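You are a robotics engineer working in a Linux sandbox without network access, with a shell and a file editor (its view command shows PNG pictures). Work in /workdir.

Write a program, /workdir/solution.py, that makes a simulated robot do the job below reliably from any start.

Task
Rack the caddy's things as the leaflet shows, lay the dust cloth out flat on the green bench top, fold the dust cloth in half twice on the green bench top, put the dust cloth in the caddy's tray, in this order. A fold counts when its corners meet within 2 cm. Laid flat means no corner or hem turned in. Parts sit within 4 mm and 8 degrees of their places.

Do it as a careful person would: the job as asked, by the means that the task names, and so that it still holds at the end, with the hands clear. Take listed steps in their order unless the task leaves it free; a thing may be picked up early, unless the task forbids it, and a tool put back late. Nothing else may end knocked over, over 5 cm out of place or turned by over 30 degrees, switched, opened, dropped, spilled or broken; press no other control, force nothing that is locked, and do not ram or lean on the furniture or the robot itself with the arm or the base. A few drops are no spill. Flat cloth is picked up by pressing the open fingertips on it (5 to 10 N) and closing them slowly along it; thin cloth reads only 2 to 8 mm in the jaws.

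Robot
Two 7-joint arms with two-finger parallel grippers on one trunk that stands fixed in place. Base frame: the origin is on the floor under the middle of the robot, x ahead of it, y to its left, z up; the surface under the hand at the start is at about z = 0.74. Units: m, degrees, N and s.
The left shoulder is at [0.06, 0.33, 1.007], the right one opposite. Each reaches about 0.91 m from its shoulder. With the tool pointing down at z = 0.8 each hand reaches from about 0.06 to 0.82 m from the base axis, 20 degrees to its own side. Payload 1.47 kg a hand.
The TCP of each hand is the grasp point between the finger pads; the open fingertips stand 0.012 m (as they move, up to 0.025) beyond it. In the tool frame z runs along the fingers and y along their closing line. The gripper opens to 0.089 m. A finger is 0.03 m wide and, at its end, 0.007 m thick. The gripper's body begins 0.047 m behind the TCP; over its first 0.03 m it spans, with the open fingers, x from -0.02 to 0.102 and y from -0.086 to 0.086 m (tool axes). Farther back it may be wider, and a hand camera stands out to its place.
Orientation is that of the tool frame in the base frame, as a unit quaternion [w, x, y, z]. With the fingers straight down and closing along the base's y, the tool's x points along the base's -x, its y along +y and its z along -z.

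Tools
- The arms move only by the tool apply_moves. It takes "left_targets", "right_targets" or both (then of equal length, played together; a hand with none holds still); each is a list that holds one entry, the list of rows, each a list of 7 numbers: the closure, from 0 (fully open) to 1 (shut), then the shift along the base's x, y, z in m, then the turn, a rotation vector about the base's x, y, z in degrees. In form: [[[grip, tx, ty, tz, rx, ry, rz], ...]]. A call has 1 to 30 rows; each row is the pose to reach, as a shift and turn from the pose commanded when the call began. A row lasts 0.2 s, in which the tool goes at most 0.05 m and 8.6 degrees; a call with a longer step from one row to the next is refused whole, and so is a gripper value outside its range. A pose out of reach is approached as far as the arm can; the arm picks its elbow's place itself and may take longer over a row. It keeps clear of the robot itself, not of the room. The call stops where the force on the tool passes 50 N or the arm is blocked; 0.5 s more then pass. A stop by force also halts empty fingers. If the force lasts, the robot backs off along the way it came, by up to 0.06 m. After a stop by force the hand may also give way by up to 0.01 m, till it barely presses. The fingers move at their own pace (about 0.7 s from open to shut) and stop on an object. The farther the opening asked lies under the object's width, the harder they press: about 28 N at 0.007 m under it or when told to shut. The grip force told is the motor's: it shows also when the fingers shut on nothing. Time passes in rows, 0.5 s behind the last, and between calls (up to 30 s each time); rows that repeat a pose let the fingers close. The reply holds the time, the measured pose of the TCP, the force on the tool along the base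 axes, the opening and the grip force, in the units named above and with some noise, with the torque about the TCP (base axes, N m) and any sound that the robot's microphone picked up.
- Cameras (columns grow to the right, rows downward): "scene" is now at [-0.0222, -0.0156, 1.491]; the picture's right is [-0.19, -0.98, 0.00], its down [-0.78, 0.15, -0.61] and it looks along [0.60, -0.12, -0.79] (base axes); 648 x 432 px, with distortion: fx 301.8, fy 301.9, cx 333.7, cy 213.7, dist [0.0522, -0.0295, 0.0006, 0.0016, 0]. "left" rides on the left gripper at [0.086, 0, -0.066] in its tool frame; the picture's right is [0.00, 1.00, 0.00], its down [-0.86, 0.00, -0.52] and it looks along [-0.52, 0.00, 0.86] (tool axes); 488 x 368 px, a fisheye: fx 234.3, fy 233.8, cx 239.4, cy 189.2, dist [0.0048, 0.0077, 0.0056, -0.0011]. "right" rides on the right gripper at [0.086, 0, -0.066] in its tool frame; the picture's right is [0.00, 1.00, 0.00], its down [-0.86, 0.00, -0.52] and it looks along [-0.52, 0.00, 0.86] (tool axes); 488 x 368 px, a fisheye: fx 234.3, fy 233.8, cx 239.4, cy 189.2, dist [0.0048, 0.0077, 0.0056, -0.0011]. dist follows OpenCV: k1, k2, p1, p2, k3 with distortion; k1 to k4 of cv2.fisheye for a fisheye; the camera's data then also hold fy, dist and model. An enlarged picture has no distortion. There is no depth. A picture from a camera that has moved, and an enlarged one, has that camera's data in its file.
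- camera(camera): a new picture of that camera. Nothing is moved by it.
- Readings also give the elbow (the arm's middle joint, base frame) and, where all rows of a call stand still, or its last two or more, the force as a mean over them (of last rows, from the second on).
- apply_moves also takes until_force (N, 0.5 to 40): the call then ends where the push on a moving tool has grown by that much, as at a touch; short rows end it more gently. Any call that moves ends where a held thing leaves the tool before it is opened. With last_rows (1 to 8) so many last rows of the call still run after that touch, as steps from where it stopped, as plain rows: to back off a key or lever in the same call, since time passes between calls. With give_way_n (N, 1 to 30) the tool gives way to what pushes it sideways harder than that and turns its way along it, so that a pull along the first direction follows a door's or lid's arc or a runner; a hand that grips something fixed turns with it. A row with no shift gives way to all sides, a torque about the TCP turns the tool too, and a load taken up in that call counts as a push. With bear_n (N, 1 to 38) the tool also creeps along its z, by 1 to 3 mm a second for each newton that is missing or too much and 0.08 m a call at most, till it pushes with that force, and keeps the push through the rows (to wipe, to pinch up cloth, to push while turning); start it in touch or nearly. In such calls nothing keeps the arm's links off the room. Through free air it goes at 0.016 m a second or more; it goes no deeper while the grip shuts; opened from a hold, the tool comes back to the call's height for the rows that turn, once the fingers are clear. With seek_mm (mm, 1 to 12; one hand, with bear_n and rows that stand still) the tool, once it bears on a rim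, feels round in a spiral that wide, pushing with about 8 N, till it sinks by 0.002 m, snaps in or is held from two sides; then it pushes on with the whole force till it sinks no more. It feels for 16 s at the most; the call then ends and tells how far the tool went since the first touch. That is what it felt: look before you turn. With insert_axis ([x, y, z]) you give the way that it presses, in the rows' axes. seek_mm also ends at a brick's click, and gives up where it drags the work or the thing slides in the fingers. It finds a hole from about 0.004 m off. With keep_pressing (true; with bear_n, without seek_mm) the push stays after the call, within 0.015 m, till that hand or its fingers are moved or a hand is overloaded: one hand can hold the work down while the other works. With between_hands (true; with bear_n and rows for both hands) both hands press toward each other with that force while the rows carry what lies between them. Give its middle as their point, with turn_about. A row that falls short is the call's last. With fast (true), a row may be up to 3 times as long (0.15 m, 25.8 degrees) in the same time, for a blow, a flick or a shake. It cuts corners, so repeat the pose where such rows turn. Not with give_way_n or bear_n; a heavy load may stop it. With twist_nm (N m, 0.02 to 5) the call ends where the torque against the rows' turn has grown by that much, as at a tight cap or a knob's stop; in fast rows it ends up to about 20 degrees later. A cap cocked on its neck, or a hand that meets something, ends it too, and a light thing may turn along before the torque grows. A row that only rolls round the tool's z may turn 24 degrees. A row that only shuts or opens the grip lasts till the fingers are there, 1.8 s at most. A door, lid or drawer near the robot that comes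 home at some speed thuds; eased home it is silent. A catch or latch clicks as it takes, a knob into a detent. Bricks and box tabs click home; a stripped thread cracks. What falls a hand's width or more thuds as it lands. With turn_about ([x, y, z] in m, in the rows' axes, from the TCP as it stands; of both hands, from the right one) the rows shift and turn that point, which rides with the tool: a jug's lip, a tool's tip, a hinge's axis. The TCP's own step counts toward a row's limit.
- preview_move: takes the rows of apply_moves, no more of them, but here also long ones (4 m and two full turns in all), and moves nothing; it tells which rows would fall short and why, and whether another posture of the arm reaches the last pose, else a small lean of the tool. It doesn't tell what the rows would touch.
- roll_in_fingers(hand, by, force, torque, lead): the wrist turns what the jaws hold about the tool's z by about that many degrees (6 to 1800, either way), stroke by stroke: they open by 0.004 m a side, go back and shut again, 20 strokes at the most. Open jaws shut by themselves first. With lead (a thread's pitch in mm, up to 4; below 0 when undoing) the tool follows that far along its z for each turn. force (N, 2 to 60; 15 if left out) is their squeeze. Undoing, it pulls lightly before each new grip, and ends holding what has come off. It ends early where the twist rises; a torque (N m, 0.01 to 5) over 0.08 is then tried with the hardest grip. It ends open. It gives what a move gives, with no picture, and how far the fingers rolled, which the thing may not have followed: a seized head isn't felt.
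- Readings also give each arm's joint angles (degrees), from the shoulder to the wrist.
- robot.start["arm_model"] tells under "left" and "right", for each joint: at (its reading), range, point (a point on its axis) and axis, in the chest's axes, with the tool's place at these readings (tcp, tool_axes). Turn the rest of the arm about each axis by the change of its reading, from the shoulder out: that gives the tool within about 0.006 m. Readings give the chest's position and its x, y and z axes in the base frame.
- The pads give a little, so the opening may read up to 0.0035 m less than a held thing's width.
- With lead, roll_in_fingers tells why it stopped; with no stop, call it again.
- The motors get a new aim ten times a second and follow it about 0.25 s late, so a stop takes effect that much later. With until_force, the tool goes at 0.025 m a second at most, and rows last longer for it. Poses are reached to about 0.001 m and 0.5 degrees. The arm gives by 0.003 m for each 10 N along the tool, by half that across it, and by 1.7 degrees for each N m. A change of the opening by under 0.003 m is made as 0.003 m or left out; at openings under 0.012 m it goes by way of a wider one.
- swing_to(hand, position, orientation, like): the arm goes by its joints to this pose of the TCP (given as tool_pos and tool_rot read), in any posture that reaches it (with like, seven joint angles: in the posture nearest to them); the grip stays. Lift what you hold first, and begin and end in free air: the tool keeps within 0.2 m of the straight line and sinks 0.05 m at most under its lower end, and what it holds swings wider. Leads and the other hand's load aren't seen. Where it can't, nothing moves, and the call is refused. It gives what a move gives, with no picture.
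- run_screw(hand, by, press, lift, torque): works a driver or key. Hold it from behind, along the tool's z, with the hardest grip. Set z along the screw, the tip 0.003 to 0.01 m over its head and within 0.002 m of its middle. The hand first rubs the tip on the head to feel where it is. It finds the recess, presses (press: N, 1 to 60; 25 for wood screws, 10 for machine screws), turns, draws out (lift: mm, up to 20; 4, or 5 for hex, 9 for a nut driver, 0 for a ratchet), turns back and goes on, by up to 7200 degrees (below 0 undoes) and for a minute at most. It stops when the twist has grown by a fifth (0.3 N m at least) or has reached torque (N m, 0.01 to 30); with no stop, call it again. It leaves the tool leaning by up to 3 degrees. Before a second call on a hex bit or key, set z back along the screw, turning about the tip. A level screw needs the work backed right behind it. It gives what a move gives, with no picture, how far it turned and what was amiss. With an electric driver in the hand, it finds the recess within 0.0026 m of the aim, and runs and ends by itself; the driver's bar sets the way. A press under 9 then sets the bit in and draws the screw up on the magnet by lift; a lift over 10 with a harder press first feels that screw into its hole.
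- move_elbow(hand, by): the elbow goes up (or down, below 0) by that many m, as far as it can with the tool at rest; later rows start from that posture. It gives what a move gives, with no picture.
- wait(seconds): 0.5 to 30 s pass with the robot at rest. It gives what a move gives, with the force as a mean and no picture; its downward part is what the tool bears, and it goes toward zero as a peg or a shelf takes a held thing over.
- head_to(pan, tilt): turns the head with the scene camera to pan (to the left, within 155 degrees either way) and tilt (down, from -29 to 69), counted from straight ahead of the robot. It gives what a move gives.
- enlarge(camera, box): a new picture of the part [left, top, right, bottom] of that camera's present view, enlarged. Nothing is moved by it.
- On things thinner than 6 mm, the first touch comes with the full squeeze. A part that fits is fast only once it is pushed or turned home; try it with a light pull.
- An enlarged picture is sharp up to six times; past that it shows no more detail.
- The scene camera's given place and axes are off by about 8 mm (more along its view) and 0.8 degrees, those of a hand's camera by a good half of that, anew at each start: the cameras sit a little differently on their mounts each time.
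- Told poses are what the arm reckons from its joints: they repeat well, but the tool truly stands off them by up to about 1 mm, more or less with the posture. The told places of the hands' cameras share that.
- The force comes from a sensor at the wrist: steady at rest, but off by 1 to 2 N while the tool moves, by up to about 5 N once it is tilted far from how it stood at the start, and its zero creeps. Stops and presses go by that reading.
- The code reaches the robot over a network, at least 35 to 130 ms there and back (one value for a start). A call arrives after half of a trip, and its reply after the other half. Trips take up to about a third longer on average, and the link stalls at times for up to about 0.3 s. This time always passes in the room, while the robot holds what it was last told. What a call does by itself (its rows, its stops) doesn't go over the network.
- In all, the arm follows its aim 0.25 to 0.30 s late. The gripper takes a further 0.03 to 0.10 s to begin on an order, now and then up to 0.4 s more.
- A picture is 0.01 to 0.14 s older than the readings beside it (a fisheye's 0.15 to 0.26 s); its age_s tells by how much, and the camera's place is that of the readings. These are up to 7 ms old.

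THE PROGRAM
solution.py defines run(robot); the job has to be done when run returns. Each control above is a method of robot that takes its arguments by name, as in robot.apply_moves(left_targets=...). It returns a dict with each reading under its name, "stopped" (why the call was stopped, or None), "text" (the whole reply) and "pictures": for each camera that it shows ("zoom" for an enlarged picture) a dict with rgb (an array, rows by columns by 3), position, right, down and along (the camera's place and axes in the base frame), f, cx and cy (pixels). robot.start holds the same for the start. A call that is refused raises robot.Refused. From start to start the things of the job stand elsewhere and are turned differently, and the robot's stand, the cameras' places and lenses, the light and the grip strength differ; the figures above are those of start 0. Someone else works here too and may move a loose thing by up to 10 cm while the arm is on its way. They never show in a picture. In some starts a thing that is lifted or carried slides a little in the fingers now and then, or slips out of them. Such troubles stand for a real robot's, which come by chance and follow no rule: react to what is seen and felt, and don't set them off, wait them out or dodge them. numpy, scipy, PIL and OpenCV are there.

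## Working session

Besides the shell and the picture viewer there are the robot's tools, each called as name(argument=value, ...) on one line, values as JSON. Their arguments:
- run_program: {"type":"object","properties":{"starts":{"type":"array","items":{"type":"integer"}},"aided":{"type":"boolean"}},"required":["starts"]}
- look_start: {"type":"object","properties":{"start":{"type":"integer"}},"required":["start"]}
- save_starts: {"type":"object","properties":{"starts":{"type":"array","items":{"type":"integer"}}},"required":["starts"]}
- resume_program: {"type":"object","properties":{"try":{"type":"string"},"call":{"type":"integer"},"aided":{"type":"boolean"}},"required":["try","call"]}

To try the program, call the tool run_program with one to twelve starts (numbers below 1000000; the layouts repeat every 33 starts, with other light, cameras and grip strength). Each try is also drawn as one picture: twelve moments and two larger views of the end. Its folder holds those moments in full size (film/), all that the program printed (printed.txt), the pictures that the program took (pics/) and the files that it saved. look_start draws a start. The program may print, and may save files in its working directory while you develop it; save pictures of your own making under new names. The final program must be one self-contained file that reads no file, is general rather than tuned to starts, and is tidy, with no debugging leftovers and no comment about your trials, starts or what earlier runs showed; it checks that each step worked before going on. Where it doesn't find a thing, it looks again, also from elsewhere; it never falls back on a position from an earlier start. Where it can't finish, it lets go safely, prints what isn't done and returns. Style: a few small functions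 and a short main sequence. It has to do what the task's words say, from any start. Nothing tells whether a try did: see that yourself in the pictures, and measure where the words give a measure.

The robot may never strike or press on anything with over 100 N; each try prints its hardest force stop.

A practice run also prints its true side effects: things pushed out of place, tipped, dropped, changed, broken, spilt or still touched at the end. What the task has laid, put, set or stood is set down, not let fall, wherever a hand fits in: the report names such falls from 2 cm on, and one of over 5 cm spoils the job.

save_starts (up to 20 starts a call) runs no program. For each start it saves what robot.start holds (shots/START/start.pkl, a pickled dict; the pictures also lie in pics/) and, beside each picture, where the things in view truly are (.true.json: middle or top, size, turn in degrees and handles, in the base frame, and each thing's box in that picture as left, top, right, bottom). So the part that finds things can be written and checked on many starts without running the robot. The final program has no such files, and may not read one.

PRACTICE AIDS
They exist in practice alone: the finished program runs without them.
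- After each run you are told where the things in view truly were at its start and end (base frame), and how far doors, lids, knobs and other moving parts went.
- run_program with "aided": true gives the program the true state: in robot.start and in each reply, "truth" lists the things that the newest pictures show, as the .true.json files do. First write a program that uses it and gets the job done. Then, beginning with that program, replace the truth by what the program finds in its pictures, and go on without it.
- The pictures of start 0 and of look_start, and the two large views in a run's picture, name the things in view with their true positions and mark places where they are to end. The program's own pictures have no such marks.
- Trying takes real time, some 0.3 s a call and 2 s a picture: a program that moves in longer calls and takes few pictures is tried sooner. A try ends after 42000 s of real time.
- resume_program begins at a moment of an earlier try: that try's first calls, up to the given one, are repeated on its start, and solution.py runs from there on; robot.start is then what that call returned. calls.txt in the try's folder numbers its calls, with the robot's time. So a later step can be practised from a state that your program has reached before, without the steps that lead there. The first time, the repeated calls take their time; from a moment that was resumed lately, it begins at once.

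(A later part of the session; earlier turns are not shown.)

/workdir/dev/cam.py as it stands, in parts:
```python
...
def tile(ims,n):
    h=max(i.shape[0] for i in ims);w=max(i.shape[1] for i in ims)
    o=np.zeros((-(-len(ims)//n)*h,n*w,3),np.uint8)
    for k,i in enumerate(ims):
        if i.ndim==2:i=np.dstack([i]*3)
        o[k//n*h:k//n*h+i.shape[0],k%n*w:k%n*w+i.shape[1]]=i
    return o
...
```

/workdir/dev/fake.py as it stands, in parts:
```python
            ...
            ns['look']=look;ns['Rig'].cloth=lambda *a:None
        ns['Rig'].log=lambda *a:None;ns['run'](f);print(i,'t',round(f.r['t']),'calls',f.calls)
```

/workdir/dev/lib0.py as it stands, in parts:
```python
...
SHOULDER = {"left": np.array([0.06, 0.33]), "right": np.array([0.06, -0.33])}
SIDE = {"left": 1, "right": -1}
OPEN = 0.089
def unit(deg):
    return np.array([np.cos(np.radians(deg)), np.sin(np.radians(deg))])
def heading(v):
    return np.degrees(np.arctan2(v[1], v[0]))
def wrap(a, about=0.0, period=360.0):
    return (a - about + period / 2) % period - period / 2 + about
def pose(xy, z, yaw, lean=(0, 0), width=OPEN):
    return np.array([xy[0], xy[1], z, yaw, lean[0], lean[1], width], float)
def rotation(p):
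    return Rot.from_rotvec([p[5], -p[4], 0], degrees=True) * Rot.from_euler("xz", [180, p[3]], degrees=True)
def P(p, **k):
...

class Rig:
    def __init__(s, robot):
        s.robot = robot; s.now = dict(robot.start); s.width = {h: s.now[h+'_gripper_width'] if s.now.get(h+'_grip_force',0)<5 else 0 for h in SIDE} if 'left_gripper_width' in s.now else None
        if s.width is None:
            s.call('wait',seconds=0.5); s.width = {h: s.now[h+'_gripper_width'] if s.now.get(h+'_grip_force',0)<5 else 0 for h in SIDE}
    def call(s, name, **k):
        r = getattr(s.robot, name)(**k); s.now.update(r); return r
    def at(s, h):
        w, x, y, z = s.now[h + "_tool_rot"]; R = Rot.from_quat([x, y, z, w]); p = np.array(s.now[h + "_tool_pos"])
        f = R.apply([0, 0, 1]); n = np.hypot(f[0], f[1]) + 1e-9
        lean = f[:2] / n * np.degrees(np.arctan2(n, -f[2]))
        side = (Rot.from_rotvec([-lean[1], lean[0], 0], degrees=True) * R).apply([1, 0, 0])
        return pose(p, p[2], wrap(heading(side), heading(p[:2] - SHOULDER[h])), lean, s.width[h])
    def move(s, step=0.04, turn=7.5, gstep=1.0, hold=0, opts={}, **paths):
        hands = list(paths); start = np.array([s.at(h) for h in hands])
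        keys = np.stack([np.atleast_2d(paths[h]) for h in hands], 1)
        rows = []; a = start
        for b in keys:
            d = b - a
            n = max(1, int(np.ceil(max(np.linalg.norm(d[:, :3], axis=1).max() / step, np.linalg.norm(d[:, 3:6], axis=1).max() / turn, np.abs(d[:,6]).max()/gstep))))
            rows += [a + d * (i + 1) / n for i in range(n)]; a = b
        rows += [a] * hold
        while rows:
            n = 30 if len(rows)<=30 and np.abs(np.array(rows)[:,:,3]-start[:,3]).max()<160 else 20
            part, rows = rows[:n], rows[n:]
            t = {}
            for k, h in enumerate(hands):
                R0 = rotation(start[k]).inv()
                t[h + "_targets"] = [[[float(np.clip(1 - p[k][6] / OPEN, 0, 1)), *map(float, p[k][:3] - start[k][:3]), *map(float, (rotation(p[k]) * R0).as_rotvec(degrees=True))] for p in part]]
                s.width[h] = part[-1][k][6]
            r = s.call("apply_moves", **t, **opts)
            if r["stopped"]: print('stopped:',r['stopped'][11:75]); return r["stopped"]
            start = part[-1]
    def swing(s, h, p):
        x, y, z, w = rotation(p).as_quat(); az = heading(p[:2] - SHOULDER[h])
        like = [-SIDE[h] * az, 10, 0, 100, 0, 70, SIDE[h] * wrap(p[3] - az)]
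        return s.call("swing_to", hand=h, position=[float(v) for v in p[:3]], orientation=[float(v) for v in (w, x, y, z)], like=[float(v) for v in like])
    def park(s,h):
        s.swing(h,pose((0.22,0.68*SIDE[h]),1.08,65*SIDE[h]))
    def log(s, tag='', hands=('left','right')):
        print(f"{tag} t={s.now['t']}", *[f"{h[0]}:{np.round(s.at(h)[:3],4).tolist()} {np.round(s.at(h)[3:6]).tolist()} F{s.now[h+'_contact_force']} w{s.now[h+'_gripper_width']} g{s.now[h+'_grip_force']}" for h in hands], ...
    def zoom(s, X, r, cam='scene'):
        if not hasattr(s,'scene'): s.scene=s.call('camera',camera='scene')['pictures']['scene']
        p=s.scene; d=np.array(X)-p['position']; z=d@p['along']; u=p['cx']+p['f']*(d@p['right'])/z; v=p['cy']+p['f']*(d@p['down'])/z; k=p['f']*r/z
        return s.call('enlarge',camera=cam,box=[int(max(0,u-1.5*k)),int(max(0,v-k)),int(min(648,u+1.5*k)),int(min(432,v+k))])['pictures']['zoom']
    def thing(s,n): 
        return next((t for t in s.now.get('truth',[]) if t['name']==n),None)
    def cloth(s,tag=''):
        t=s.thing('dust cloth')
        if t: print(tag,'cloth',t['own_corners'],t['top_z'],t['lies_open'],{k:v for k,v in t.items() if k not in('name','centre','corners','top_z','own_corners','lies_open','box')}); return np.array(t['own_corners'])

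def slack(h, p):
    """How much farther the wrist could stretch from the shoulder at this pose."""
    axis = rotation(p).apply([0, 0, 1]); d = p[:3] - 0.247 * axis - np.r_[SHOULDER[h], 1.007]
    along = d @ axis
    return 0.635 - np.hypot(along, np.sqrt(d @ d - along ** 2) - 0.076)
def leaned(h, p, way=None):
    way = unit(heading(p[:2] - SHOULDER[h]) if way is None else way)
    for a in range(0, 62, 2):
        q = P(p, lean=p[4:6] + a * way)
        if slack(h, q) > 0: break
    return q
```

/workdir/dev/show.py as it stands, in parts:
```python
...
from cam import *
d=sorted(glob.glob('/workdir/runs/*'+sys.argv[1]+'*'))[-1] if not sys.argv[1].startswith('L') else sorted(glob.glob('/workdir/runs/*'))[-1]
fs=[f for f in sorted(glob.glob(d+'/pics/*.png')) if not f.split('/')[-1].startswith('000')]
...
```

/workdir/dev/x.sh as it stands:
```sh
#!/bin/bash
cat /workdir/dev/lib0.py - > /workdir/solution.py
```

View /tmp/a.png

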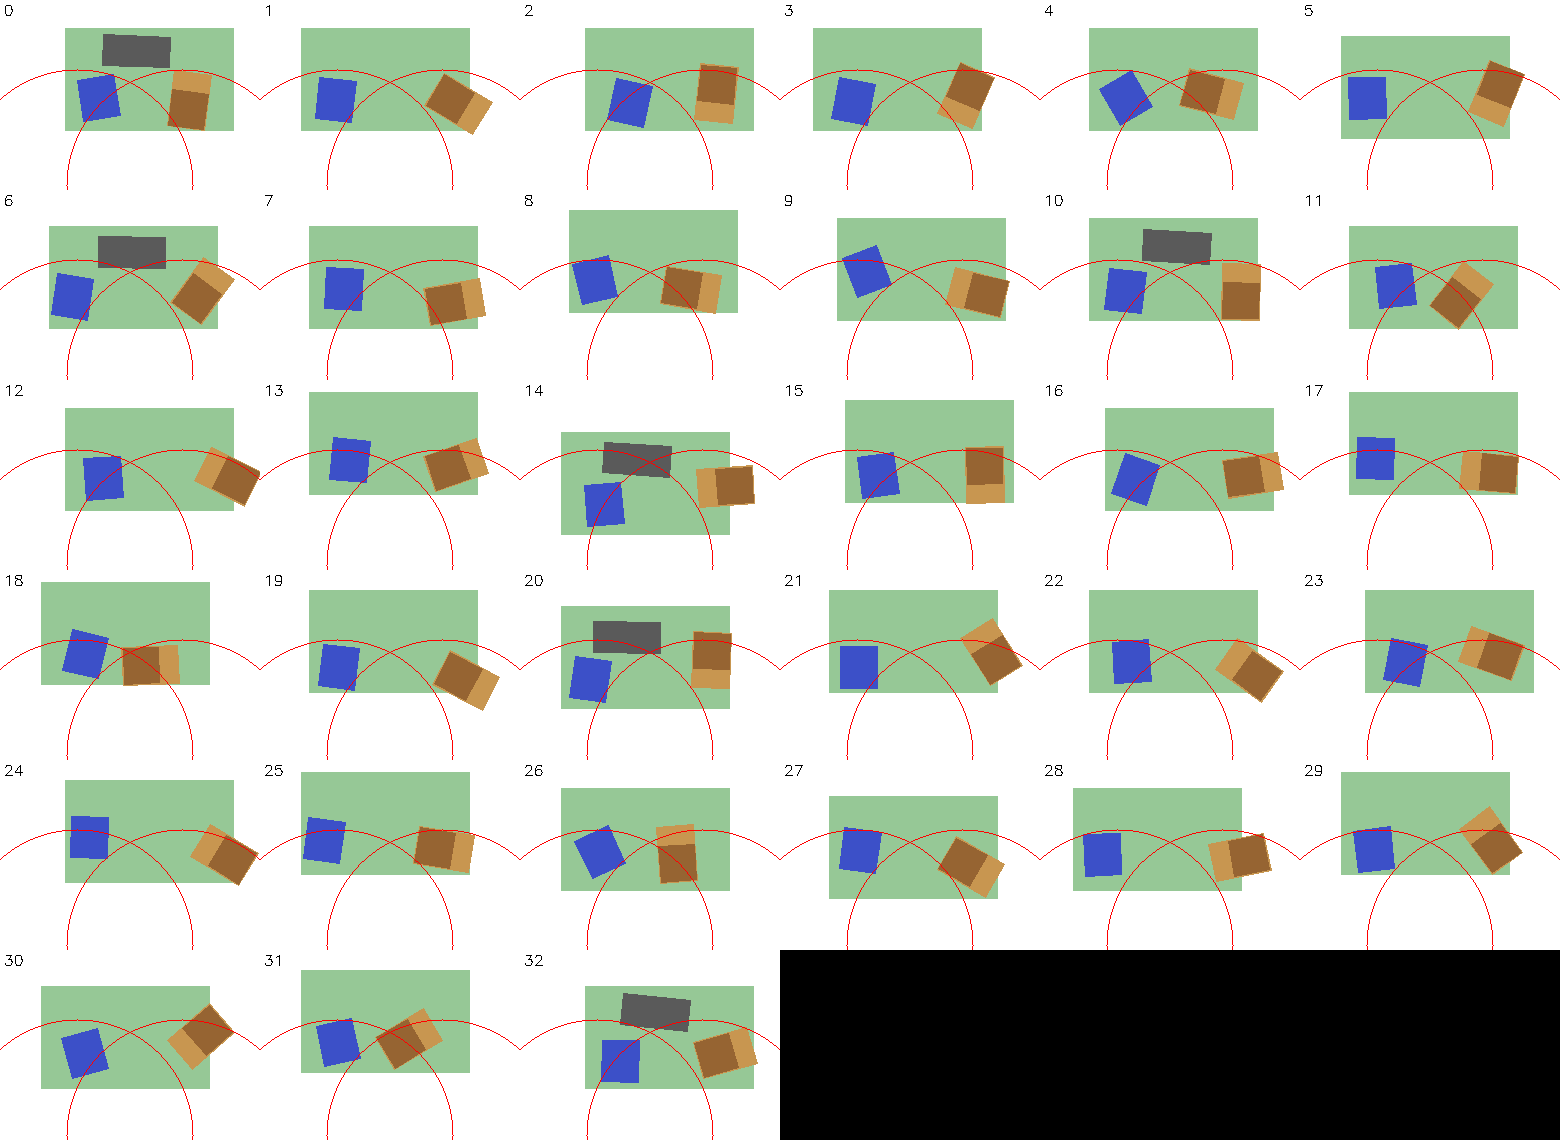

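```bash
cd /workdir; python3 - <<'E'
import re
s=open('dev/lib0.py').read()
old=s[s.index("        while rows:\n"):s.index("    def swing")]
new='''        while rows:
            n = 30 if len(rows)<=30 and np.abs(np.array(rows)[:,:,3]-start[:,3]).max()<160 else 20
            part, rows = rows[:n], rows[n:]
            t = {}
            for k, h in enumerate(hands):
                R0 = rotation(start[k]).inv()
                t[h + "_targets"] = [[[float(np.clip(1 - p[k][6] / OPEN, 0, 1)), *map(float, p[k][:3] - start[k][:3]), *map(float, (rotation(p[k]) * R0).as_rotvec(degrees=True))] for p in part]]
                s.width[h] = part[-1][k][6]
            r = s.call("apply_moves", **t, **opts)
            if r["stopped"]:
                print('stopped:',r['stopped'][:90])
                if 'left the tool' in r['stopped'] and not opts:
                    i=int(r['stopped'].split()[1]); rest=np.array((part+rows)[min(i,len(part)-1):])
                    return s.move(step=step*1.02,turn=turn*1.02,**{h:rest[:,k] for k,h in enumerate(hands)})
                if not opts: raise Abort(r['stopped'])
                return r["stopped"]
            start = part[-1]
'''
s=s.replace(old,new).replace("class Rig:","class Abort(Exception): pass\nclass Rig:")
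open('dev/lib0.py','w').write(s)
E
cat > dev/cl1.py <<'E'
import os,sys
START=int(os.getcwd().split('start')[-1])
S=0.30
def U(v): v=np.array(v,float)[:2]; return v/np.linalg.norm(v)
def tip(p): return p[:3]+0.0245*rotation(p).apply([0,0,1])
def at_tip(p,xyz): q=p.copy(); q[:3]+=np.array(xyz)-tip(p); return q
def tip_pose(h,xy,z,ridge,w,lean=0,yaw=None,up=0.06):
    az=heading(np.array(xy)-SHOULDER[h]); yaw=wrap(ridge,az,180) if yaw is None else yaw
    way=unit(wrap(ridge,az,180))
    for a in range(lean,62,2):
        p=at_tip(pose(xy,0,yaw,a*way,w),[*xy,z+0.015*np.sin(np.radians(a))])
        if slack(h,P(p,dz=up))>0: break
    return p
def reach(h,xyz,yaw,lean=(0,0),w=0):
    way=unit(heading(np.array(xyz[:2])-SHOULDER[h]))
    for a in range(0,62,2):
        p=at_tip(pose((0,0),0,yaw,np.array(lean)+a*way,w),xyz)
        if slack(h,p)>0: break
    return p
def held(g,h): return g.now[h+'_gripper_width']>0.0006
def pinch(g,force=7,gap=0.012,**ps):
    g.move(**{h:[P(p,dz=0.05),P(p,dz=gap)] for h,p in ps.items()})
    g.move(**{h:g.at(h) for h in ps},hold=int(4+gap/0.004),opts=dict(bear_n=force)); g.log('bear',ps)
    g.move(**{h:[P(g.at(h),w=p[6]*0.5),P(g.at(h),w=0)] for h,p in ps.items()},hold=1,opts=dict(bear_n=force)); g.log('shut',ps)
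    g.move(**{h:P(g.at(h),dz=0.03,w=0) for h in ps},step=0.015); g.log('lift',ps)
    return [h for h in ps if not held(g,h)]
def grab(g,make,hands=SIDE,gap=0.012,force=7):
    todo=list(hands)
    for k in range(3):
        ps={h:make(h,k) for h in todo}
        if k: g.move(**{h:P(g.at(h),w=ps[h][6]) for h in todo})
        todo=pinch(g,gap=gap,force=force,**ps)
        if not todo: return
        print('MISSED',todo,k)
        for h in todo: g.call('camera',camera=h)
    raise Abort('no grip')
def look(g,c,tag,r=0.2):
    g.zoom(c,r); return g.cloth(tag)
def aside(g,hands=SIDE):
    def way(h):
        p=g.at(h); e=pose((0.36,0.47*SIDE[h]),1.0,p[3],width=0.04); e[3]=np.clip(e[3],-120,120)
        return [leaned(h,P(p,dz=0.05)),e]
    g.move(**{h:way(h) for h in hands},step=0.048,turn=8.3)
def goto(g,**ps):
    g.move(**{h:[leaned(h,P(p,z=0.88))] for h,p in ps.items()},step=0.048,turn=8.3)
def corner_pose(h,C,k,other,mode,w,k_try=0,z=0.742,ins=0.0,lean=0,yaw=None):
    a=U(C[(k+1)%4]-C[k]);b=U(C[(k-1)%4]-C[k])
    if (k+1)%4!=other: a,b=b,a
    e=ins+0.006*k_try; w=w+0.008*k_try
    da,db,ridge={'perp':(w/2+0.006+e,0.013+e,heading(b)),'par':(0.012+e,w/2+0.006+e,heading(a)),'diag':(w/2+0.004+e,w/2+0.004+e,heading(a+b))}[mode]
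    return tip_pose(h,C[k,:2]+da*a+db*b,z,ridge,w,lean=lean,yaw=None if yaw is None else wrap(ridge,yaw,180))
def spread(g,along,way,yc,x0,release,tag):
    turn=wrap(90-heading(along)); yaw={h:g.at(h)[3]+turn for h in SIDE}; ln={h:np.zeros(2) for h in SIDE}
    d=np.linalg.norm(tip(g.at('left'))-tip(g.at('right')))/2
    def B(x,z,half,lean=0): return {h:reach(h,[x,yc+SIDE[h]*half,z],yaw[h],(lean,0)) for h in SIDE}
    g.move(**{h:reach(h,[*tip(g.at(h))[:2],0.93],g.at(h)[3],g.at(h)[4:6]) for h in SIDE},step=0.035)
    xh=max(x0-0.04,0.24) if way==1 else 0.52
    m=(tip(g.at('left'))+tip(g.at('right')))/2; m[:2]=0.7*m[:2]+0.3*np.array([xh,yc]); m[2]=1.06; al=unit(heading(along)+turn*0.4)
    g.move(**{h:[reach(h,m+SIDE[h]*d*np.r_[al,0],yaw[h]-0.6*turn),B(xh,1.07,max(d,0.105))[h]] for h in SIDE},step=0.04);g.log('hang')
    if not all(held(g,h) for h in SIDE): raise Abort('lost')
    g.move(**B(xh,1.07,0.155),step=0.005,opts=dict(until_force=2));g.log('taut')
    half=min(0.148,(tip(g.at('left'))[1]-tip(g.at('right'))[1])/2-0.003)
    look(g,[xh,yc,0.93],'taut',0.2)
    if way==-1: pts=[(x0+0.345,1.055,0),(x0+0.295,1.01,0),(x0+0.07,0.775,0),(x0+0.04,0.76,0),(x0+0.035,0.748,0)]
    else: pts=[(xh,1.05,0),(xh,0.92,0),(x0+0.10,0.80,10),(x0+0.29,0.765,25),(x0+0.315,0.754,25)]
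    g.move(**B(*pts[0][:2],half,pts[0][2]),step=0.035,hold=1)
    g.move(**{h:[B(x,z,half,l)[h] for x,z,l in pts[1:]] for h in SIDE},step=0.025);g.log('laid');g.cloth('laid')
    if release=='open':
        g.move(**{h:P(g.at(h),w=0.04,dz=0.003) for h in SIDE},hold=1)
    else:
        g.move(**{h:g.at(h) for h in SIDE},hold=3,opts=dict(bear_n=4))
        d={}
        for h in SIDE:
            p=g.at(h);n=unit(p[3]+90);n*=np.sign(n@np.array([way,SIDE[h]]));d[h]=[P(p,dxy=n*release/2*f,w=release*f) for f in(0.35,0.7,1)]
        g.move(**d,opts=dict(bear_n=4));g.log('unpinch')
    aside(g)
    return look(g,[x0+0.17,yc,0.74],tag)
def from_tray(g,pair,modes,w,yc,x0):
    C=np.array(g.thing('dust cloth')['own_corners']);k=dict(zip(SIDE,pair));o=dict(zip(SIDE,pair[::-1]))
    def make(h,t): return corner_pose(h,C,k[h],o[h],modes[h[0]],w,t,z=0.7465,ins=0.008 if k[h]==2 else 0.002,lean=30 if h=='right' and (pair[0]==3 or modes['r']=='par') else 0,
        yaw=(-80 if pair[0]==3 else 45) if h=='left' else None)
    for h in('right','left'): g.swing(h,leaned(h,P(make(h,0),z=0.9)))
    grab(g,make,gap=0.022); g.call('camera',camera='left');g.call('camera',camera='right')
    return spread(g,C[pair[0]]-C[pair[1]],1 if pair[0]==3 else -1,yc,x0,'open','lay1')
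def relay(g,C,mode,w,release,yc,x0,way,tag):
    best=None
    for k in range(4):
        i,j=k,(k+1)%4
        if C[i,1]<C[j,1]: i,j=j,i
        L=np.linalg.norm(C[i,:2]-C[j,:2]); m=(C[i]+C[j])/2; wy=1 if m[0]>C[:,0].mean() else -1
        sc=min(L,0.285)-5*max(0,max(C[i,2],C[j,2])-0.745)+0.05*way*(m[0]-C[:,0].mean())/0.15
        if best is None or sc>best[0]: best=(sc,i,j,L)
    _,i,j,L=best; al=U(C[i]-C[j]); body=C.mean(0)[:2]-(C[i]+C[j])[:2]/2; wy=1 if body@np.array([al[1],-al[0]])<0 else -1
    print('relay',i,j,round(L,3),wy); k=dict(left=i,right=j);o=dict(left=j,right=i)
    n=np.array([al[1],-al[0]])*-wy; D=C.copy()
    for a,b in((i,j),(j,i)):
        r=[q for q in((a+1)%4,(a-1)%4) if q!=b][0]; D[r,:2]=C[a,:2]+0.3*n
    def make(h,t): return corner_pose(h,D,k[h],o[h],mode,w,t,lean=24 if wy==1 and mode!='par' else 0,yaw=90*SIDE[h] if mode=='par' else None)
    goto(g,**{h:make(h,0) for h in SIDE}); grab(g,make)
    g.call('camera',camera='left')
    return spread(g,al,wy,yc,x0,release,tag),wy
def order(C):
    C=C[:,:2];c=C.mean(0);a=np.array([heading(p-c) for p in C])
    return [C[np.argmin(abs(wrap(a-t)))] for t in(135,-135,-45,45)]  # near-left near-right far-right far-left
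def lay(g,hands,d,length,lean,end=None):
    t={h:tip(g.at(h)) for h in hands};p0={h:g.at(h) for h in hands}
    def K(s,z,ln=0): return {h:reach(h,[*(t[h][:2]+d*s),0.74+z],p0[h][3],p0[h][4:6]-d*ln) for h in hands}
    g.move(**K(0,length+0.02),step=0.02);g.log('up',hands);look(g,[*np.mean(list(t.values()),0)[:2],0.82],'up')
    g.move(**{h:[K(*k)[h] for k in[(-0.09,length+0.015),(-0.05,length-0.02),(length-0.10,0.04,lean/2),(length-0.07,0.012,lean)]] for h in hands},step=0.02,turn=6);g.log('down',hands);g.cloth('down')
    g.move(**{h:P(g.at(h),w=0.018) for h in hands},hold=1)
    g.move(**{h:[P(g.at(h),dxy=d*0.03*(lean>0),dz=0.03*(lean==0)),P(g.at(h),dxy=d*0.04*(lean>0),dz=0.05)] for h in hands},step=0.012)
def fold1(g,C,c,way,w,lean):
    Q=order(C);m=dict(left=(Q[0]+Q[3])/2,right=(Q[1]+Q[2])/2);a=U(m['left']-m['right']);d=np.array([a[1],-a[0]])*way
    def make(h,t): return tip_pose(h,m[h]-SIDE[h]*a*(0.02+0.01*t),0.742,heading(a),w+0.01*t,yaw=wrap(heading(a*SIDE[h]),90*SIDE[h]))
    goto(g,**{h:make(h,0) for h in SIDE});grab(g,make);lay(g,SIDE,d,0.15,lean);aside(g)
    return look(g,c,'fold1'),d
def fold2(g,C,c,d,w,lean,force):
    s=C[np.argsort(C[:,1]),:2];r=s[:2].mean(0);l=s[2:].mean(0);a=U(l-r);n=np.array([a[1],-a[0]]);n*=np.sign(n@d);m=(l+r)/2+n*0.068
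    def make(h,t): return tip_pose(h,m,0.745,heading(n),w+0.01*t)
    goto(g,right=make('right',0));grab(g,make,['right'],force=force);lay(g,['right'],-a,0.15,lean);aside(g,['right'])
    return look(g,c,'fold2'),m,a,n
def carry(g,C,c,m,a,n,w,force):
    def make(h,t): return tip_pose(h,m-a*(0.07-w/2-0.008),0.75,heading(n),w+0.01*t)
    goto(g,right=make('right',0));grab(g,make,['right'],force=force);lay(g,['right'],-a,0.14,0);aside(g,['right'])
    return look(g,c,'carry')
E
cat > /tmp/m.py <<'E'
V={10:((1,2),dict(l='par',r='perp'),'perp',0.04,0.045,(1,0.04,0),(0.05,0,7)),
   43:((3,2),dict(l='par',r='perp'),'perp',0.04,'open',(-1,0.04,30),(0.04,30,7)),
   5:((1,2),dict(l='par',r='diag'),'diag',0.04,0.045,(1,0.03,30),(0.06,0,10)),
   6:((1,2),dict(l='par',r='par'),'perp',0.05,0.055,(-1,0.05,0),(0.05,30,10)),
   1:((3,2),dict(l='perp',r='perp'),'par',0.04,0.045,(1,0.04,0),(0.04,0,10)),
   7:((3,2),dict(l='par',r='diag'),'perp',0.035,0.04,(-1,0.035,0),(0.05,0,5))}
def run(robot):
    if '/runs/' in os.getcwd(): sys.stdout=open('log.txt','w',buffering=1)
    g=Rig(robot); pair,modes,mode,w,release,f1,f2=V[START]
    for h in SIDE: g.park(h)
    g.call('head_to',pan=0,tilt=50); g.scene=g.call('camera',camera='scene')['pictures']['scene']
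    x0=g.thing('green bench top')['top'][0]-0.32; yc={10:-0.08,43:-0.08,5:0,6:0,1:-0.05,7:-0.08}[START]; c=[x0+0.17,yc,0.74]
    try:
        C=from_tray(g,pair,modes,0.04,yc,x0); way=-1 if pair[0]==3 else 1
        for k in range(3):
            C,wy=relay(g,C,mode,w,release,yc,x0,way,f'lay{k+2}'); way=-wy
            if g.thing('dust cloth')['lies_open']>0.88: break
        else: return
        C,d=fold1(g,C,c,*f1)
        C,m,a,n=fold2(g,C,c,d,*f2)
        carry(g,C,c,m,a,n,f2[0],f2[2])
    except Abort as e: print('ABORT',e); g.log('abort'); g.call('camera',camera='scene')
E
cat dev/cl1.py /tmp/m.py | dev/x.sh
python3 - <<'E'
s=open('/workdir/dev/fake.py').read()
s=s.replace("ns['Rig'].log=","ns['held']=lambda *a:True;next(t for t in f.r['truth'] if t['name']=='dust cloth')['lies_open']=1;ns['Rig'].log=")
open('/workdir/dev/fake.py','w').write(s)
E
python3 dev/fake.py 10 43 5 6 1 7
```

```text
relay 0 3 0.3 1
10 t 126 calls 58
relay 1 2 0.3 -1
UNREACHABLE call 34 right [ 0.491 -0.21   0.783] 0.002 [ 32.  13. -25. 144. -74.  -1. 173.]
UNREACHABLE call 34 right [ 0.479 -0.21   0.773] 0.022 [ -72.   73.   83.  149. -118.   67.  173.]
UNREACHABLE call 37 left [0.439 0.05  0.873] 0.021 [103.  -2. -64. 142. -55.  25. 173.]
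43 t 124 calls 57
relay 0 3 0.3 1
UNREACHABLE call 37 left [0.643 0.13  0.774] 0.007 [ 12.  79.  17.  23.  -7. 105. 109.]
UNREACHABLE call 37 left [0.645 0.13  0.784] 0.009 [ 13.  77.  10.  23.  -1. 105. 108.]
UNREACHABLE call 37 left [0.647 0.13  0.794] 0.011 [ 13.  74.   9.  28.  -0. 104. 108.]
UNREACHABLE call 37 left [0.649 0.13  0.804] 0.014 [ 13.  72.   9.  31.   0. 104. 108.]
UNREACHABLE call 37 left [0.651 0.13  0.814] 0.018 [ 13.  70.  10.  33.  -0. 103. 108.]
5 t 123 calls 58
relay 0 3 0.3 1
6 t 123 calls 58
relay 1 2 0.3 -1
1 t 126 calls 59
relay 1 2 0.3 -1
7 t 124 calls 58
```

```bash
cd /workdir; sed -i 's/(-1,0.04,30),(0.04,30,7)/(-1,0.04,15),(0.04,20,7)/; s/(1,0.03,30)/(1,0.03,0)/' /tmp/m.py; cat dev/cl1.py /tmp/m.py | dev/x.sh; python3 dev/fake.py 43 5
```

```text
relay 1 2 0.3 -1
43 t 124 calls 57
relay 0 3 0.3 1
5 t 123 calls 58
```

run_program(starts=[10,43,5,6,1,7], aided=true)

```text
start 10: the program ran to its end; ended at 242 s after 111 calls; force stops 0; side effects: none; picture: runs/009_start10/film.png
truly, at the start (base frame, m): blue tester pot middle [0.452, -0.516, 0.774], turned -1.0 degrees; green tester pot middle [0.454, -0.37, 0.774], turned -1.0 degrees; red tester pot middle [0.6, -0.372, 0.774], turned -1.0 degrees; roller sleeve middle [0.599, -0.445, 0.796], turned -91.0 degrees; roller sleeve middle [0.598, -0.518, 0.796], turned -91.0 degrees; yellow edging tape middle [0.527, -0.404, 0.758], turned -91.0 degrees; purple edging tape middle [0.526, -0.484, 0.758], turned -91.0 degrees; sanding sponge middle [0.453, -0.443, 0.783], turned 179.0 degrees; dust cloth middle [0.587, 0.28, 0.757], its own corners [[0.711, 0.376, 0.745], [0.501, 0.393, 0.745], [0.452, 0.195, 0.755], [0.678, 0.169, 0.745]], 42%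 lying open; green bench top top [0.721, -0.02, 0.74], turned -90.0 degrees; caddy's tray top [0.526, -0.444, 0.746], turned -91.0 degrees; paint caddy middle [0.583, -0.445, 0.775], turned -91.0 degrees; cloth tray middle [0.587, 0.278, 0.748], turned -96.0 degrees; leaflet middle [0.862, -0.042, 0.873], turned -93.0 degrees
truly, at the end (base frame, m): blue tester pot middle [0.452, -0.516, 0.774], turned -1.0 degrees; green tester pot middle [0.454, -0.37, 0.774], turned -1.0 degrees; red tester pot middle [0.6, -0.372, 0.774], turned -1.0 degrees; roller sleeve middle [0.599, -0.445, 0.796], turned -91.0 degrees; roller sleeve middle [0.598, -0.518, 0.796], turned -91.0 degrees; yellow edging tape middle [0.527, -0.404, 0.758], turned -91.0 degrees; purple edging tape middle [0.526, -0.484, 0.758], turned -91.0 degrees; sanding sponge middle [0.453, -0.443, 0.783], turned 179.0 degrees; dust cloth middle [0.575, -0.129, 0.753], its own corners [[0.488, -0.011, 0.741], [0.544, -0.097, 0.761], [0.525, -0.088, 0.765], [0.507, -0.064, 0.741]], 24% lying open; green bench top top [0.721, -0.02, 0.74], turned -90.0 degrees; caddy's tray top [0.526, -0.444, 0.746], turned -91.0 degrees; paint caddy middle [0.583, -0.445, 0.775], turned -91.0 degrees; cloth tray middle [0.588, 0.278, 0.748], turned -96.0 degrees

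start 43: the program ran to its end; ended at 176 s after 78 calls; force stops 0; side effects: none; picture: runs/009_start43/film.png
truly, at the start (base frame, m): blue tester pot middle [0.452, -0.516, 0.774], turned -1.0 degrees; green tester pot middle [0.454, -0.37, 0.774], turned -1.0 degrees; red tester pot middle [0.6, -0.372, 0.774], turned -1.0 degrees; roller sleeve middle [0.599, -0.445, 0.796], turned -91.0 degrees; roller sleeve middle [0.598, -0.518, 0.796], turned -91.0 degrees; yellow edging tape middle [0.527, -0.404, 0.758], turned -91.0 degrees; purple edging tape middle [0.526, -0.484, 0.758], turned -91.0 degrees; sanding sponge middle [0.453, -0.443, 0.783], turned 179.0 degrees; dust cloth middle [0.587, 0.28, 0.757], its own corners [[0.711, 0.376, 0.745], [0.501, 0.393, 0.745], [0.452, 0.195, 0.755], [0.678, 0.169, 0.745]], 42% lying open; green bench top top [0.721, -0.02, 0.74], turned -90.0 degrees; caddy's tray top [0.526, -0.444, 0.746], turned -91.0 degrees; cloth tray middle [0.587, 0.278, 0.748], turned -96.0 degrees; leaflet middle [0.862, -0.042, 0.873], turned -93.0 degrees
truly, at the end (base frame, m): blue tester pot middle [0.452, -0.516, 0.774], turned -1.0 degrees; green tester pot middle [0.454, -0.37, 0.774], turned -1.0 degrees; red tester pot middle [0.6, -0.372, 0.774], turned -1.0 degrees; roller sleeve middle [0.599, -0.445, 0.796], turned -91.0 degrees; roller sleeve middle [0.598, -0.518, 0.796], turned -91.0 degrees; yellow edging tape middle [0.527, -0.404, 0.758], turned -91.0 degrees; purple edging tape middle [0.526, -0.484, 0.758], turned -91.0 degrees; sanding sponge middle [0.453, -0.443, 0.783], turned 179.0 degrees; dust cloth middle [0.565, -0.1, 0.753], its own corners [[0.484, 0.032, 0.744],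 [0.529, -0.152, 0.741], [0.663, -0.083, 0.741], [0.596, -0.079, 0.757]], 32% lying open; green bench top top [0.721, -0.02, 0.74], turned -90.0 degrees; caddy's tray top [0.526, -0.444, 0.746], turned -91.0 degrees; paint caddy middle [0.583, -0.445, 0.775], turned -91.0 degrees; cloth tray middle [0.587, 0.278, 0.748], turned -96.0 degrees

start 5: the program ran to its end; ended at 166 s after 75 calls; force stops 0; side effects: none; picture: runs/009_start5/film.png
truly, at the start (base frame, m): blue tester pot middle [0.785, -0.399, 0.774], turned 158.0 degrees; green tester pot middle [0.731, -0.534, 0.774], turned 158.0 degrees; red tester pot middle [0.595, -0.481, 0.774], turned 158.0 degrees; roller sleeve middle [0.622, -0.413, 0.796], turned 68.0 degrees; roller sleeve middle [0.649, -0.345, 0.796], turned 68.0 degrees; yellow edging tape middle [0.675, -0.477, 0.758], turned 68.0 degrees; purple edging tape middle [0.705, -0.402, 0.758], turned 68.0 degrees; sanding sponge middle [0.758, -0.467, 0.783], turned -22.0 degrees; dust cloth middle [0.604, 0.392, 0.757], its own corners [[0.714, 0.502, 0.745], [0.504, 0.492, 0.745], [0.481, 0.29, 0.755], [0.708, 0.293, 0.745]], 42% lying open; green bench top top [0.671, 0.03, 0.74], turned -90.0 degrees; caddy's tray top [0.69, -0.44, 0.746], turned 68.0 degrees
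truly, at the end (base frame, m): blue tester pot middle [0.785, -0.399, 0.774], turned 158.0 degrees; green tester pot middle [0.731, -0.534, 0.774], turned 158.0 degrees; red tester pot middle [0.595, -0.481, 0.774], turned 158.0 degrees; roller sleeve middle [0.622, -0.413, 0.796], turned 68.0 degrees; roller sleeve middle [0.649, -0.345, 0.796], turned 68.0 degrees; yellow edging tape middle [0.675, -0.477, 0.758], turned 68.0 degrees; purple edging tape middle [0.705, -0.402, 0.758], turned 68.0 degrees; sanding sponge middle [0.758, -0.467, 0.783], turned -22.0 degrees; dust cloth middle [0.617, 0.043, 0.754], its own corners [[0.594, 0.175, 0.746], [0.493, 0.064, 0.744], [0.687, -0.144, 0.749], [0.66, 0.175, 0.754]], 36% lying open; green bench top top [0.671, 0.03, 0.74], turned -90.0 degrees; caddy's tray top [0.69, -0.44, 0.746], turned 68.0 degrees; paint caddy middle [0.637, -0.419, 0.775], turned 68.0 degrees; cloth tray middle [0.604, 0.389, 0.748], turned -88.0 degrees

start 6: the program ran to its end; ended at 162 s after 73 calls; force stops 0; side effects: none; picture: runs/009_start6/film.png
truly, at the start (base frame, m): blue tester pot middle [0.44, -0.435, 0.774], turned -36.0 degrees; green tester pot middle [0.525, -0.317, 0.774], turned -36.0 degrees; red tester pot middle [0.644, -0.402, 0.774], turned -36.0 degrees; roller sleeve middle [0.601, -0.461, 0.796], turned -126.0 degrees; roller sleeve middle [0.559, -0.52, 0.796], turned -126.0 degrees; yellow edging tape middle [0.565, -0.386, 0.758], turned -126.0 degrees; purple edging tape middle [0.518, -0.451, 0.758], turned -126.0 degrees; sanding sponge middle [0.483, -0.376, 0.783], turned 144.0 degrees; dust cloth middle [0.55, 0.362, 0.757], its own corners [[0.678, 0.452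, 0.745], [0.469, 0.479, 0.745], [0.412, 0.283, 0.755], [0.636, 0.247, 0.745]], 43% lying open; green bench top top [0.671, -0.02, 0.74], turned -90.0 degrees; caddy's tray top [0.542, -0.419, 0.746], turned -126.0 degrees; paint caddy middle [0.588, -0.452, 0.775], turned -126.0 degrees; leaflet middle [0.83, -0.012, 0.873], turned -91.0 degrees; cloth tray middle [0.55, 0.36, 0.748], turned -98.0 degrees
truly, at the end (base frame, m): blue tester pot middle [0.44, -0.435, 0.774], turned -36.0 degrees; green tester pot middle [0.525, -0.317, 0.774], turned -36.0 degrees; red tester pot middle [0.644, -0.402, 0.774], turned -36.0 degrees; roller sleeve middle [0.601, -0.461, 0.796], turned -126.0 degrees; roller sleeve middle [0.559, -0.52, 0.796], turned -126.0 degrees; yellow edging tape middle [0.565, -0.386, 0.758], turned -126.0 degrees; purple edging tape middle [0.518, -0.451, 0.758], turned -126.0 degrees; sanding sponge middle [0.483, -0.376, 0.783], turned 144.0 degrees; dust cloth middle [0.504, -0.05, 0.748], its own corners [[0.601, -0.021, 0.747], [0.558, -0.004, 0.754], [0.579, 0.027, 0.743], [0.586, 0.014, 0.741]], 25% lying open; green bench top top [0.671, -0.02, 0.74], turned -90.0 degrees; caddy's tray top [0.542, -0.419, 0.746], turned -126.0 degrees; cloth tray middle [0.55, 0.36, 0.748], turned -98.0 degrees; paint caddy middle [0.588, -0.452, 0.775], turned -126.0 degrees

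start 1: the program ran to its end; ended at 122 s after 72 calls; force stops 0; side effects: none; picture: runs/009_start1/film.png
truly, at the start (base frame, m): blue tester pot middle [0.573, -0.278, 0.774], turned -121.0 degrees; green tester pot middle [0.699, -0.352, 0.774], turned -121.0 degrees; red tester pot middle [0.625, -0.478, 0.774], turned -121.0 degrees; roller sleeve middle [0.562, -0.441, 0.796], turned 149.0 degrees; roller sleeve middle [0.499, -0.403, 0.796], turned 149.0 degrees; yellow edging tape middle [0.634, -0.398, 0.758], turned 149.0 degrees; purple edging tape middle [0.565, -0.357, 0.758], turned 149.0 degrees; sanding sponge middle [0.636, -0.315, 0.783], turned 59.0 degrees; dust cloth middle [0.593, 0.341, 0.757], its own corners [[0.716, 0.437, 0.745], [0.506, 0.453, 0.745], [0.458, 0.255, 0.755], [0.684, 0.23, 0.745]], 42% lying open; green bench top top [0.721, 0.03, 0.74], turned -90.0 degrees; caddy's tray top [0.599, -0.378, 0.746], turned 149.0 degrees; cloth tray middle [0.593, 0.339, 0.748], turned -96.0 degrees; paint caddy middle [0.57, -0.427, 0.775], turned 149.0 degrees
truly, at the end (base frame, m): blue tester pot middle [0.573, -0.278, 0.774], turned -121.0 degrees; green tester pot middle [0.699, -0.352, 0.774], turned -121.0 degrees; red tester pot middle [0.625, -0.478, 0.774], turned -121.0 degrees; roller sleeve middle [0.562, -0.441, 0.796], turned 149.0 degrees; roller sleeve middle [0.499, -0.403, 0.796], turned 149.0 degrees; yellow edging tape middle [0.634, -0.398, 0.758], turned 149.0 degrees; purple edging tape middle [0.565, -0.357, 0.758], turned 149.0 degrees; sanding sponge middle [0.636, -0.315, 0.783], turned 59.0 degrees; dust cloth middle [0.566, -0.095, 0.745], its own corners [[0.441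, 0.059, 0.741], [0.467, -0.191, 0.741], [0.739, -0.153, 0.744], [0.722, 0.052, 0.741]], 71% lying open; green bench top top [0.721, 0.03, 0.74], turned -90.0 degrees; caddy's tray top [0.599, -0.378, 0.746], turned 149.0 degrees; leaflet middle [0.889, 0.111, 0.873], turned -89.0 degrees; paint caddy middle [0.57, -0.427, 0.775], turned 149.0 degrees

start 7: the program ran to its end; ended at 140 s after 64 calls; force stops 1, the hardest at 51 N; side effects: none; picture: runs/009_start7/film.png
truly, at the start (base frame, m): blue tester pot middle [0.424, -0.289, 0.774], turned -80.0 degrees; green tester pot middle [0.568, -0.265, 0.774], turned -80.0 degrees; red tester pot middle [0.592, -0.409, 0.774], turned -80.0 degrees; roller sleeve middle [0.52, -0.421, 0.796], turned -170.0 degrees; roller sleeve middle [0.448, -0.433, 0.796], turned -170.0 degrees; yellow edging tape middle [0.547, -0.342, 0.758], turned -170.0 degrees; purple edging tape middle [0.468, -0.355, 0.758], turned -170.0 degrees; sanding sponge middle [0.496, -0.277, 0.783], turned 100.0 degrees; dust cloth middle [0.6, 0.289, 0.757], its own corners [[0.718, 0.391, 0.745], [0.507, 0.397, 0.745], [0.469, 0.197, 0.755], [0.697, 0.183, 0.745]], 42% lying open; green bench top top [0.671, -0.02, 0.74], turned -90.0 degrees; caddy's tray top [0.508, -0.349, 0.746], turned -170.0 degrees; paint caddy middle [0.517, -0.405, 0.775], turned -170.0 degrees; cloth tray middle [0.6, 0.287, 0.748], turned -93.0 degrees
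truly, at the end (base frame, m): blue tester pot middle [0.507, -0.279, 0.767], turned 106.0 degrees; green tester pot middle [0.653, -0.3, 0.774], turned -64.0 degrees; red tester pot middle [0.63, -0.39, 0.774], turned -92.0 degrees; roller sleeve middle [0.559, -0.382, 0.796], turned 178.0 degrees; roller sleeve middle [0.486, -0.38, 0.796], turned 178.0 degrees; yellow edging tape middle [0.6, -0.313, 0.758], turned 178.0 degrees; purple edging tape middle [0.521, -0.322, 0.758], turned -172.0 degrees; sanding sponge middle [0.603, -0.265, 0.771], turned 65.0 degrees; dust cloth middle [0.518, -0.095, 0.747], its own corners [[0.373, -0.272, 0.741], [0.647, -0.231, 0.747], [0.69, 0.057, 0.743], [0.35, 0.061, 0.741]], 91% lying open; green bench top top [0.671, -0.02, 0.74], turned -90.0 degrees; caddy's tray top [0.561, -0.309, 0.746], turned 178.0 degrees; paint caddy middle [0.559, -0.366, 0.775], turned 178.0 degrees; cloth tray middle [0.6, 0.287, 0.748], turned -93.0 degrees; leaflet middle [0.808, -0.07, 0.873], turned -95.0 degrees
```

```bash
cd /workdir; cat > dev/logs.sh <<'E'
#!/bin/bash
# usage: logs.sh RUNPREFIX pattern
for d in /workdir/runs/$1_start*; do echo "== $d"; grep -E "${2:-.}" $d/log.txt | sed 's/, /,/g; s/ {}//; s/0\.\([0-9]\)/.\1/g' | cut -c1-${3:-200}; done
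E
chmod +x dev/logs.sh; dev/logs.sh 009 '^(lay|fold|carry|MISS|ABORT|stopped|relay)' 150
cat > dev/sheet.py <<'E'
import sys,glob
sys.path.insert(0,'/workdir/dev')
from cam import *
rows=[];n=int(sys.argv[2]);s=float(sys.argv[3]);sel=sys.argv[4] if len(sys.argv)>4 else ':'
for d in sorted(glob.glob('/workdir/runs/'+sys.argv[1]+'*')):
    fs=eval(f"sorted(glob.glob(d+'/pics/*zoom.png'))[{sel}]")[:n];r=[]
    for f in fs:
        i=cv2.imread(f);k=s*648/i.shape[1];i=cv2.resize(i,None,fx=k,fy=k,interpolation=cv2.INTER_AREA)[:int(432*s)];cv2.putText(i,d.split('start')[-1]+':'+f.split('/')[-1][:3],(3,14),0,0.45,(0,255,255),1);r.append(i)
    rows+=r+[np.zeros((1,1,3),np.uint8)]*(n-len(r))
cv2.imwrite('/tmp/a.png',tile(rows,n))
E
python3 dev/sheet.py 009 8 0.38
```

```text
== /workdir/runs/009_start1
MISSED ['left'] 0
stopped: stopped in row 2 (left hand): the force on the tool changed by as much as was asked; the c
lay1 cloth [[.425,.149,.741],[.44,-.088,.741],[.762,-.167,.741],[.76,.112,.741]] .766 .81
relay 0 1 .237 -1
stopped: stopped in row 3 (right hand): the force on the tool changed by as much as was asked; the 
lay2 cloth [[.441,.059,.741],[.467,-.191,.741],[.739,-.153,.744],[.722,.052,.741]] .774 .71
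relay 2 1 .275 1
MISSED ['left','right'] 0
MISSED ['left','right'] 1
MISSED ['left','right'] 2
ABORT no grip
== /workdir/runs/009_start10
stopped: stopped in row 4 (right hand): the force on the tool changed by as much as was asked; the 
lay1 cloth [[.725,.066,.741],[.392,.02,.741],[.419,-.215,.741],[.697,-.215,.743]] .782 .69
relay 0 3 .282 1
stopped: stopped in row 2 (right hand): the force on the tool changed by as much as was asked; the 
lay2 cloth [[.737,.054,.742],[.406,.003,.741],[.426,-.169,.741],[.707,-.246,.743]] .763 .76
relay 2 3 .291 -1
lay3 cloth [[.724,-.089,.741],[.579,.162,.741],[.469,.016,.741],[.432,-.215,.741]] .769 .78
relay 1 0 .29 1
stopped: stopped in row 5 (right hand): the force on the tool changed by as much as was asked; the 
lay4 cloth [[.729,-.239,.741],[.707,.068,.741],[.389,.084,.741],[.4,-.253,.741]] .752 1.0
MISSED ['right'] 0
fold1 cloth [[.492,-.241,.744],[.504,.098,.747],[.497,.093,.747],[.515,-.244,.742]] .772 .49
fold2 cloth [[.505,.001,.741],[.551,.0,.75],[.534,.002,.744],[.527,-.029,.741]] .783 .25
carry cloth [[.488,-.011,.741],[.544,-.097,.761],[.525,-.088,.765],[.507,-.064,.741]] .799 .24
== /workdir/runs/009_start43
stopped: stopped in row 10 (left hand): the force on the tool changed by as much as was asked; the 
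lay1 cloth [[.428,.082,.741],[.44,-.262,.741],[.751,-.251,.744],[.743,.044,.741]] .77 .92
relay 0 1 .344 -1
MISSED ['left'] 0
stopped: stopped in row 3 (left hand): the force on the tool changed by as much as was asked; the c
lay2 cloth [[.403,.074,.741],[.426,-.238,.741],[.745,-.235,.743],[.722,.101,.744]] .758 .94
fold1 cloth [[.622,.107,.744],[.655,-.231,.741],[.656,-.241,.744],[.626,.095,.744]] .759 .53
fold2 cloth [[.49,.038,.744],[.531,-.15,.742],[.614,-.061,.741],[.565,-.002,.754]] .804 .25
carry cloth [[.484,.032,.744],[.529,-.152,.741],[.663,-.083,.741],[.596,-.079,.757]] .788 .32
== /workdir/runs/009_start5
stopped: stopped in row 7 (left hand): the force on the tool changed by as much as was asked; the c
lay1 cloth [[.677,.139,.741],[.387,.126,.741],[.334,-.157,.758],[.647,-.148,.741]] .774 .83
relay 0 3 .289 1
stopped: stopped in row 3 (left hand): the force on the tool changed by as much as was asked; the c
lay2 cloth [[.689,.143,.741],[.356,.1,.741],[.39,-.138,.741],[.619,-.169,.746]] .774 .79
relay 1 2 .24 -1
MISSED ['left'] 0
stopped: stopped in row 2 (left hand): the force on the tool changed by as much as was asked; the c
lay3 cloth [[.662,-.105,.747],[.57,-.051,.769],[.377,-.2,.741],[.653,-.086,.741]] .787 .37
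relay 3 2 .299 1
stopped: stopped in row 3 (right hand): the force on the tool changed by as much as was asked; the 
lay4 cloth [[.594,.175,.746],[.493,.064,.744],[.687,-.144,.749],[.66,.175,.754]] .787 .36
== /workdir/runs/009_start6
stopped: stopped in row 10 (right hand): the force on the tool changed by as much as was asked; the
lay1 cloth [[.678,.157,.741],[.352,.139,.741],[.345,-.166,.747],[.675,-.182,.744]] .765 .93
relay 0 3 .339 1
stopped: stopped in row 2 (left hand): the force on the tool changed by as much as was asked; the c
lay2 cloth [[.68,.163,.741],[.342,.167,.741],[.339,-.17,.743],[.675,-.168,.743]] .751 1.0
fold1 cloth [[.583,.172,.743],[.576,.164,.741],[.573,-.172,.741],[.579,-.167,.744]] .756 .52
fold2 cloth [[.604,.07,.741],[.581,.071,.743],[.571,.072,.743],[.578,.06,.741]] .763 .28
carry cloth [[.601,-.021,.747],[.558,-.004,.754],[.579,.027,.743],[.586,.014,.741]] .775 .25
== /workdir/runs/009_start7
stopped: stopped in row 9 (right hand): the force on the tool changed by as much as was asked; the 
lay1 cloth [[.38,.045,.741],[.467,-.205,.775],[.722,-.249,.79],[.658,.064,.741]] .792 .7
relay 3 0 .279 -1
MISSED ['left','right'] 0
stopped: stopped in row 2 (left hand): the force on the tool changed by as much as was asked; the c
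lay2 cloth [[.362,-.208,.741],[.674,-.203,.741],[.661,.074,.747],[.394,-.018,.741]] .785 .72
relay 2 1 .277 1
stopped: stopped in row 9 (left hand): the force on the tool changed by as much as was asked; the c
lay3 cloth [[.373,-.272,.741],[.647,-.23,.747],[.69,.057,.743],[.35,.061,.741]] .781 .91
stopped: stopped in row 3 (right hand): the force on the tool passed its limit at 51 N (the reading
ABORT stopped in row 3 (right hand): the force on the tool passed its limit at 51 N (the readings are from after the stop); the commanded pose is now 
```

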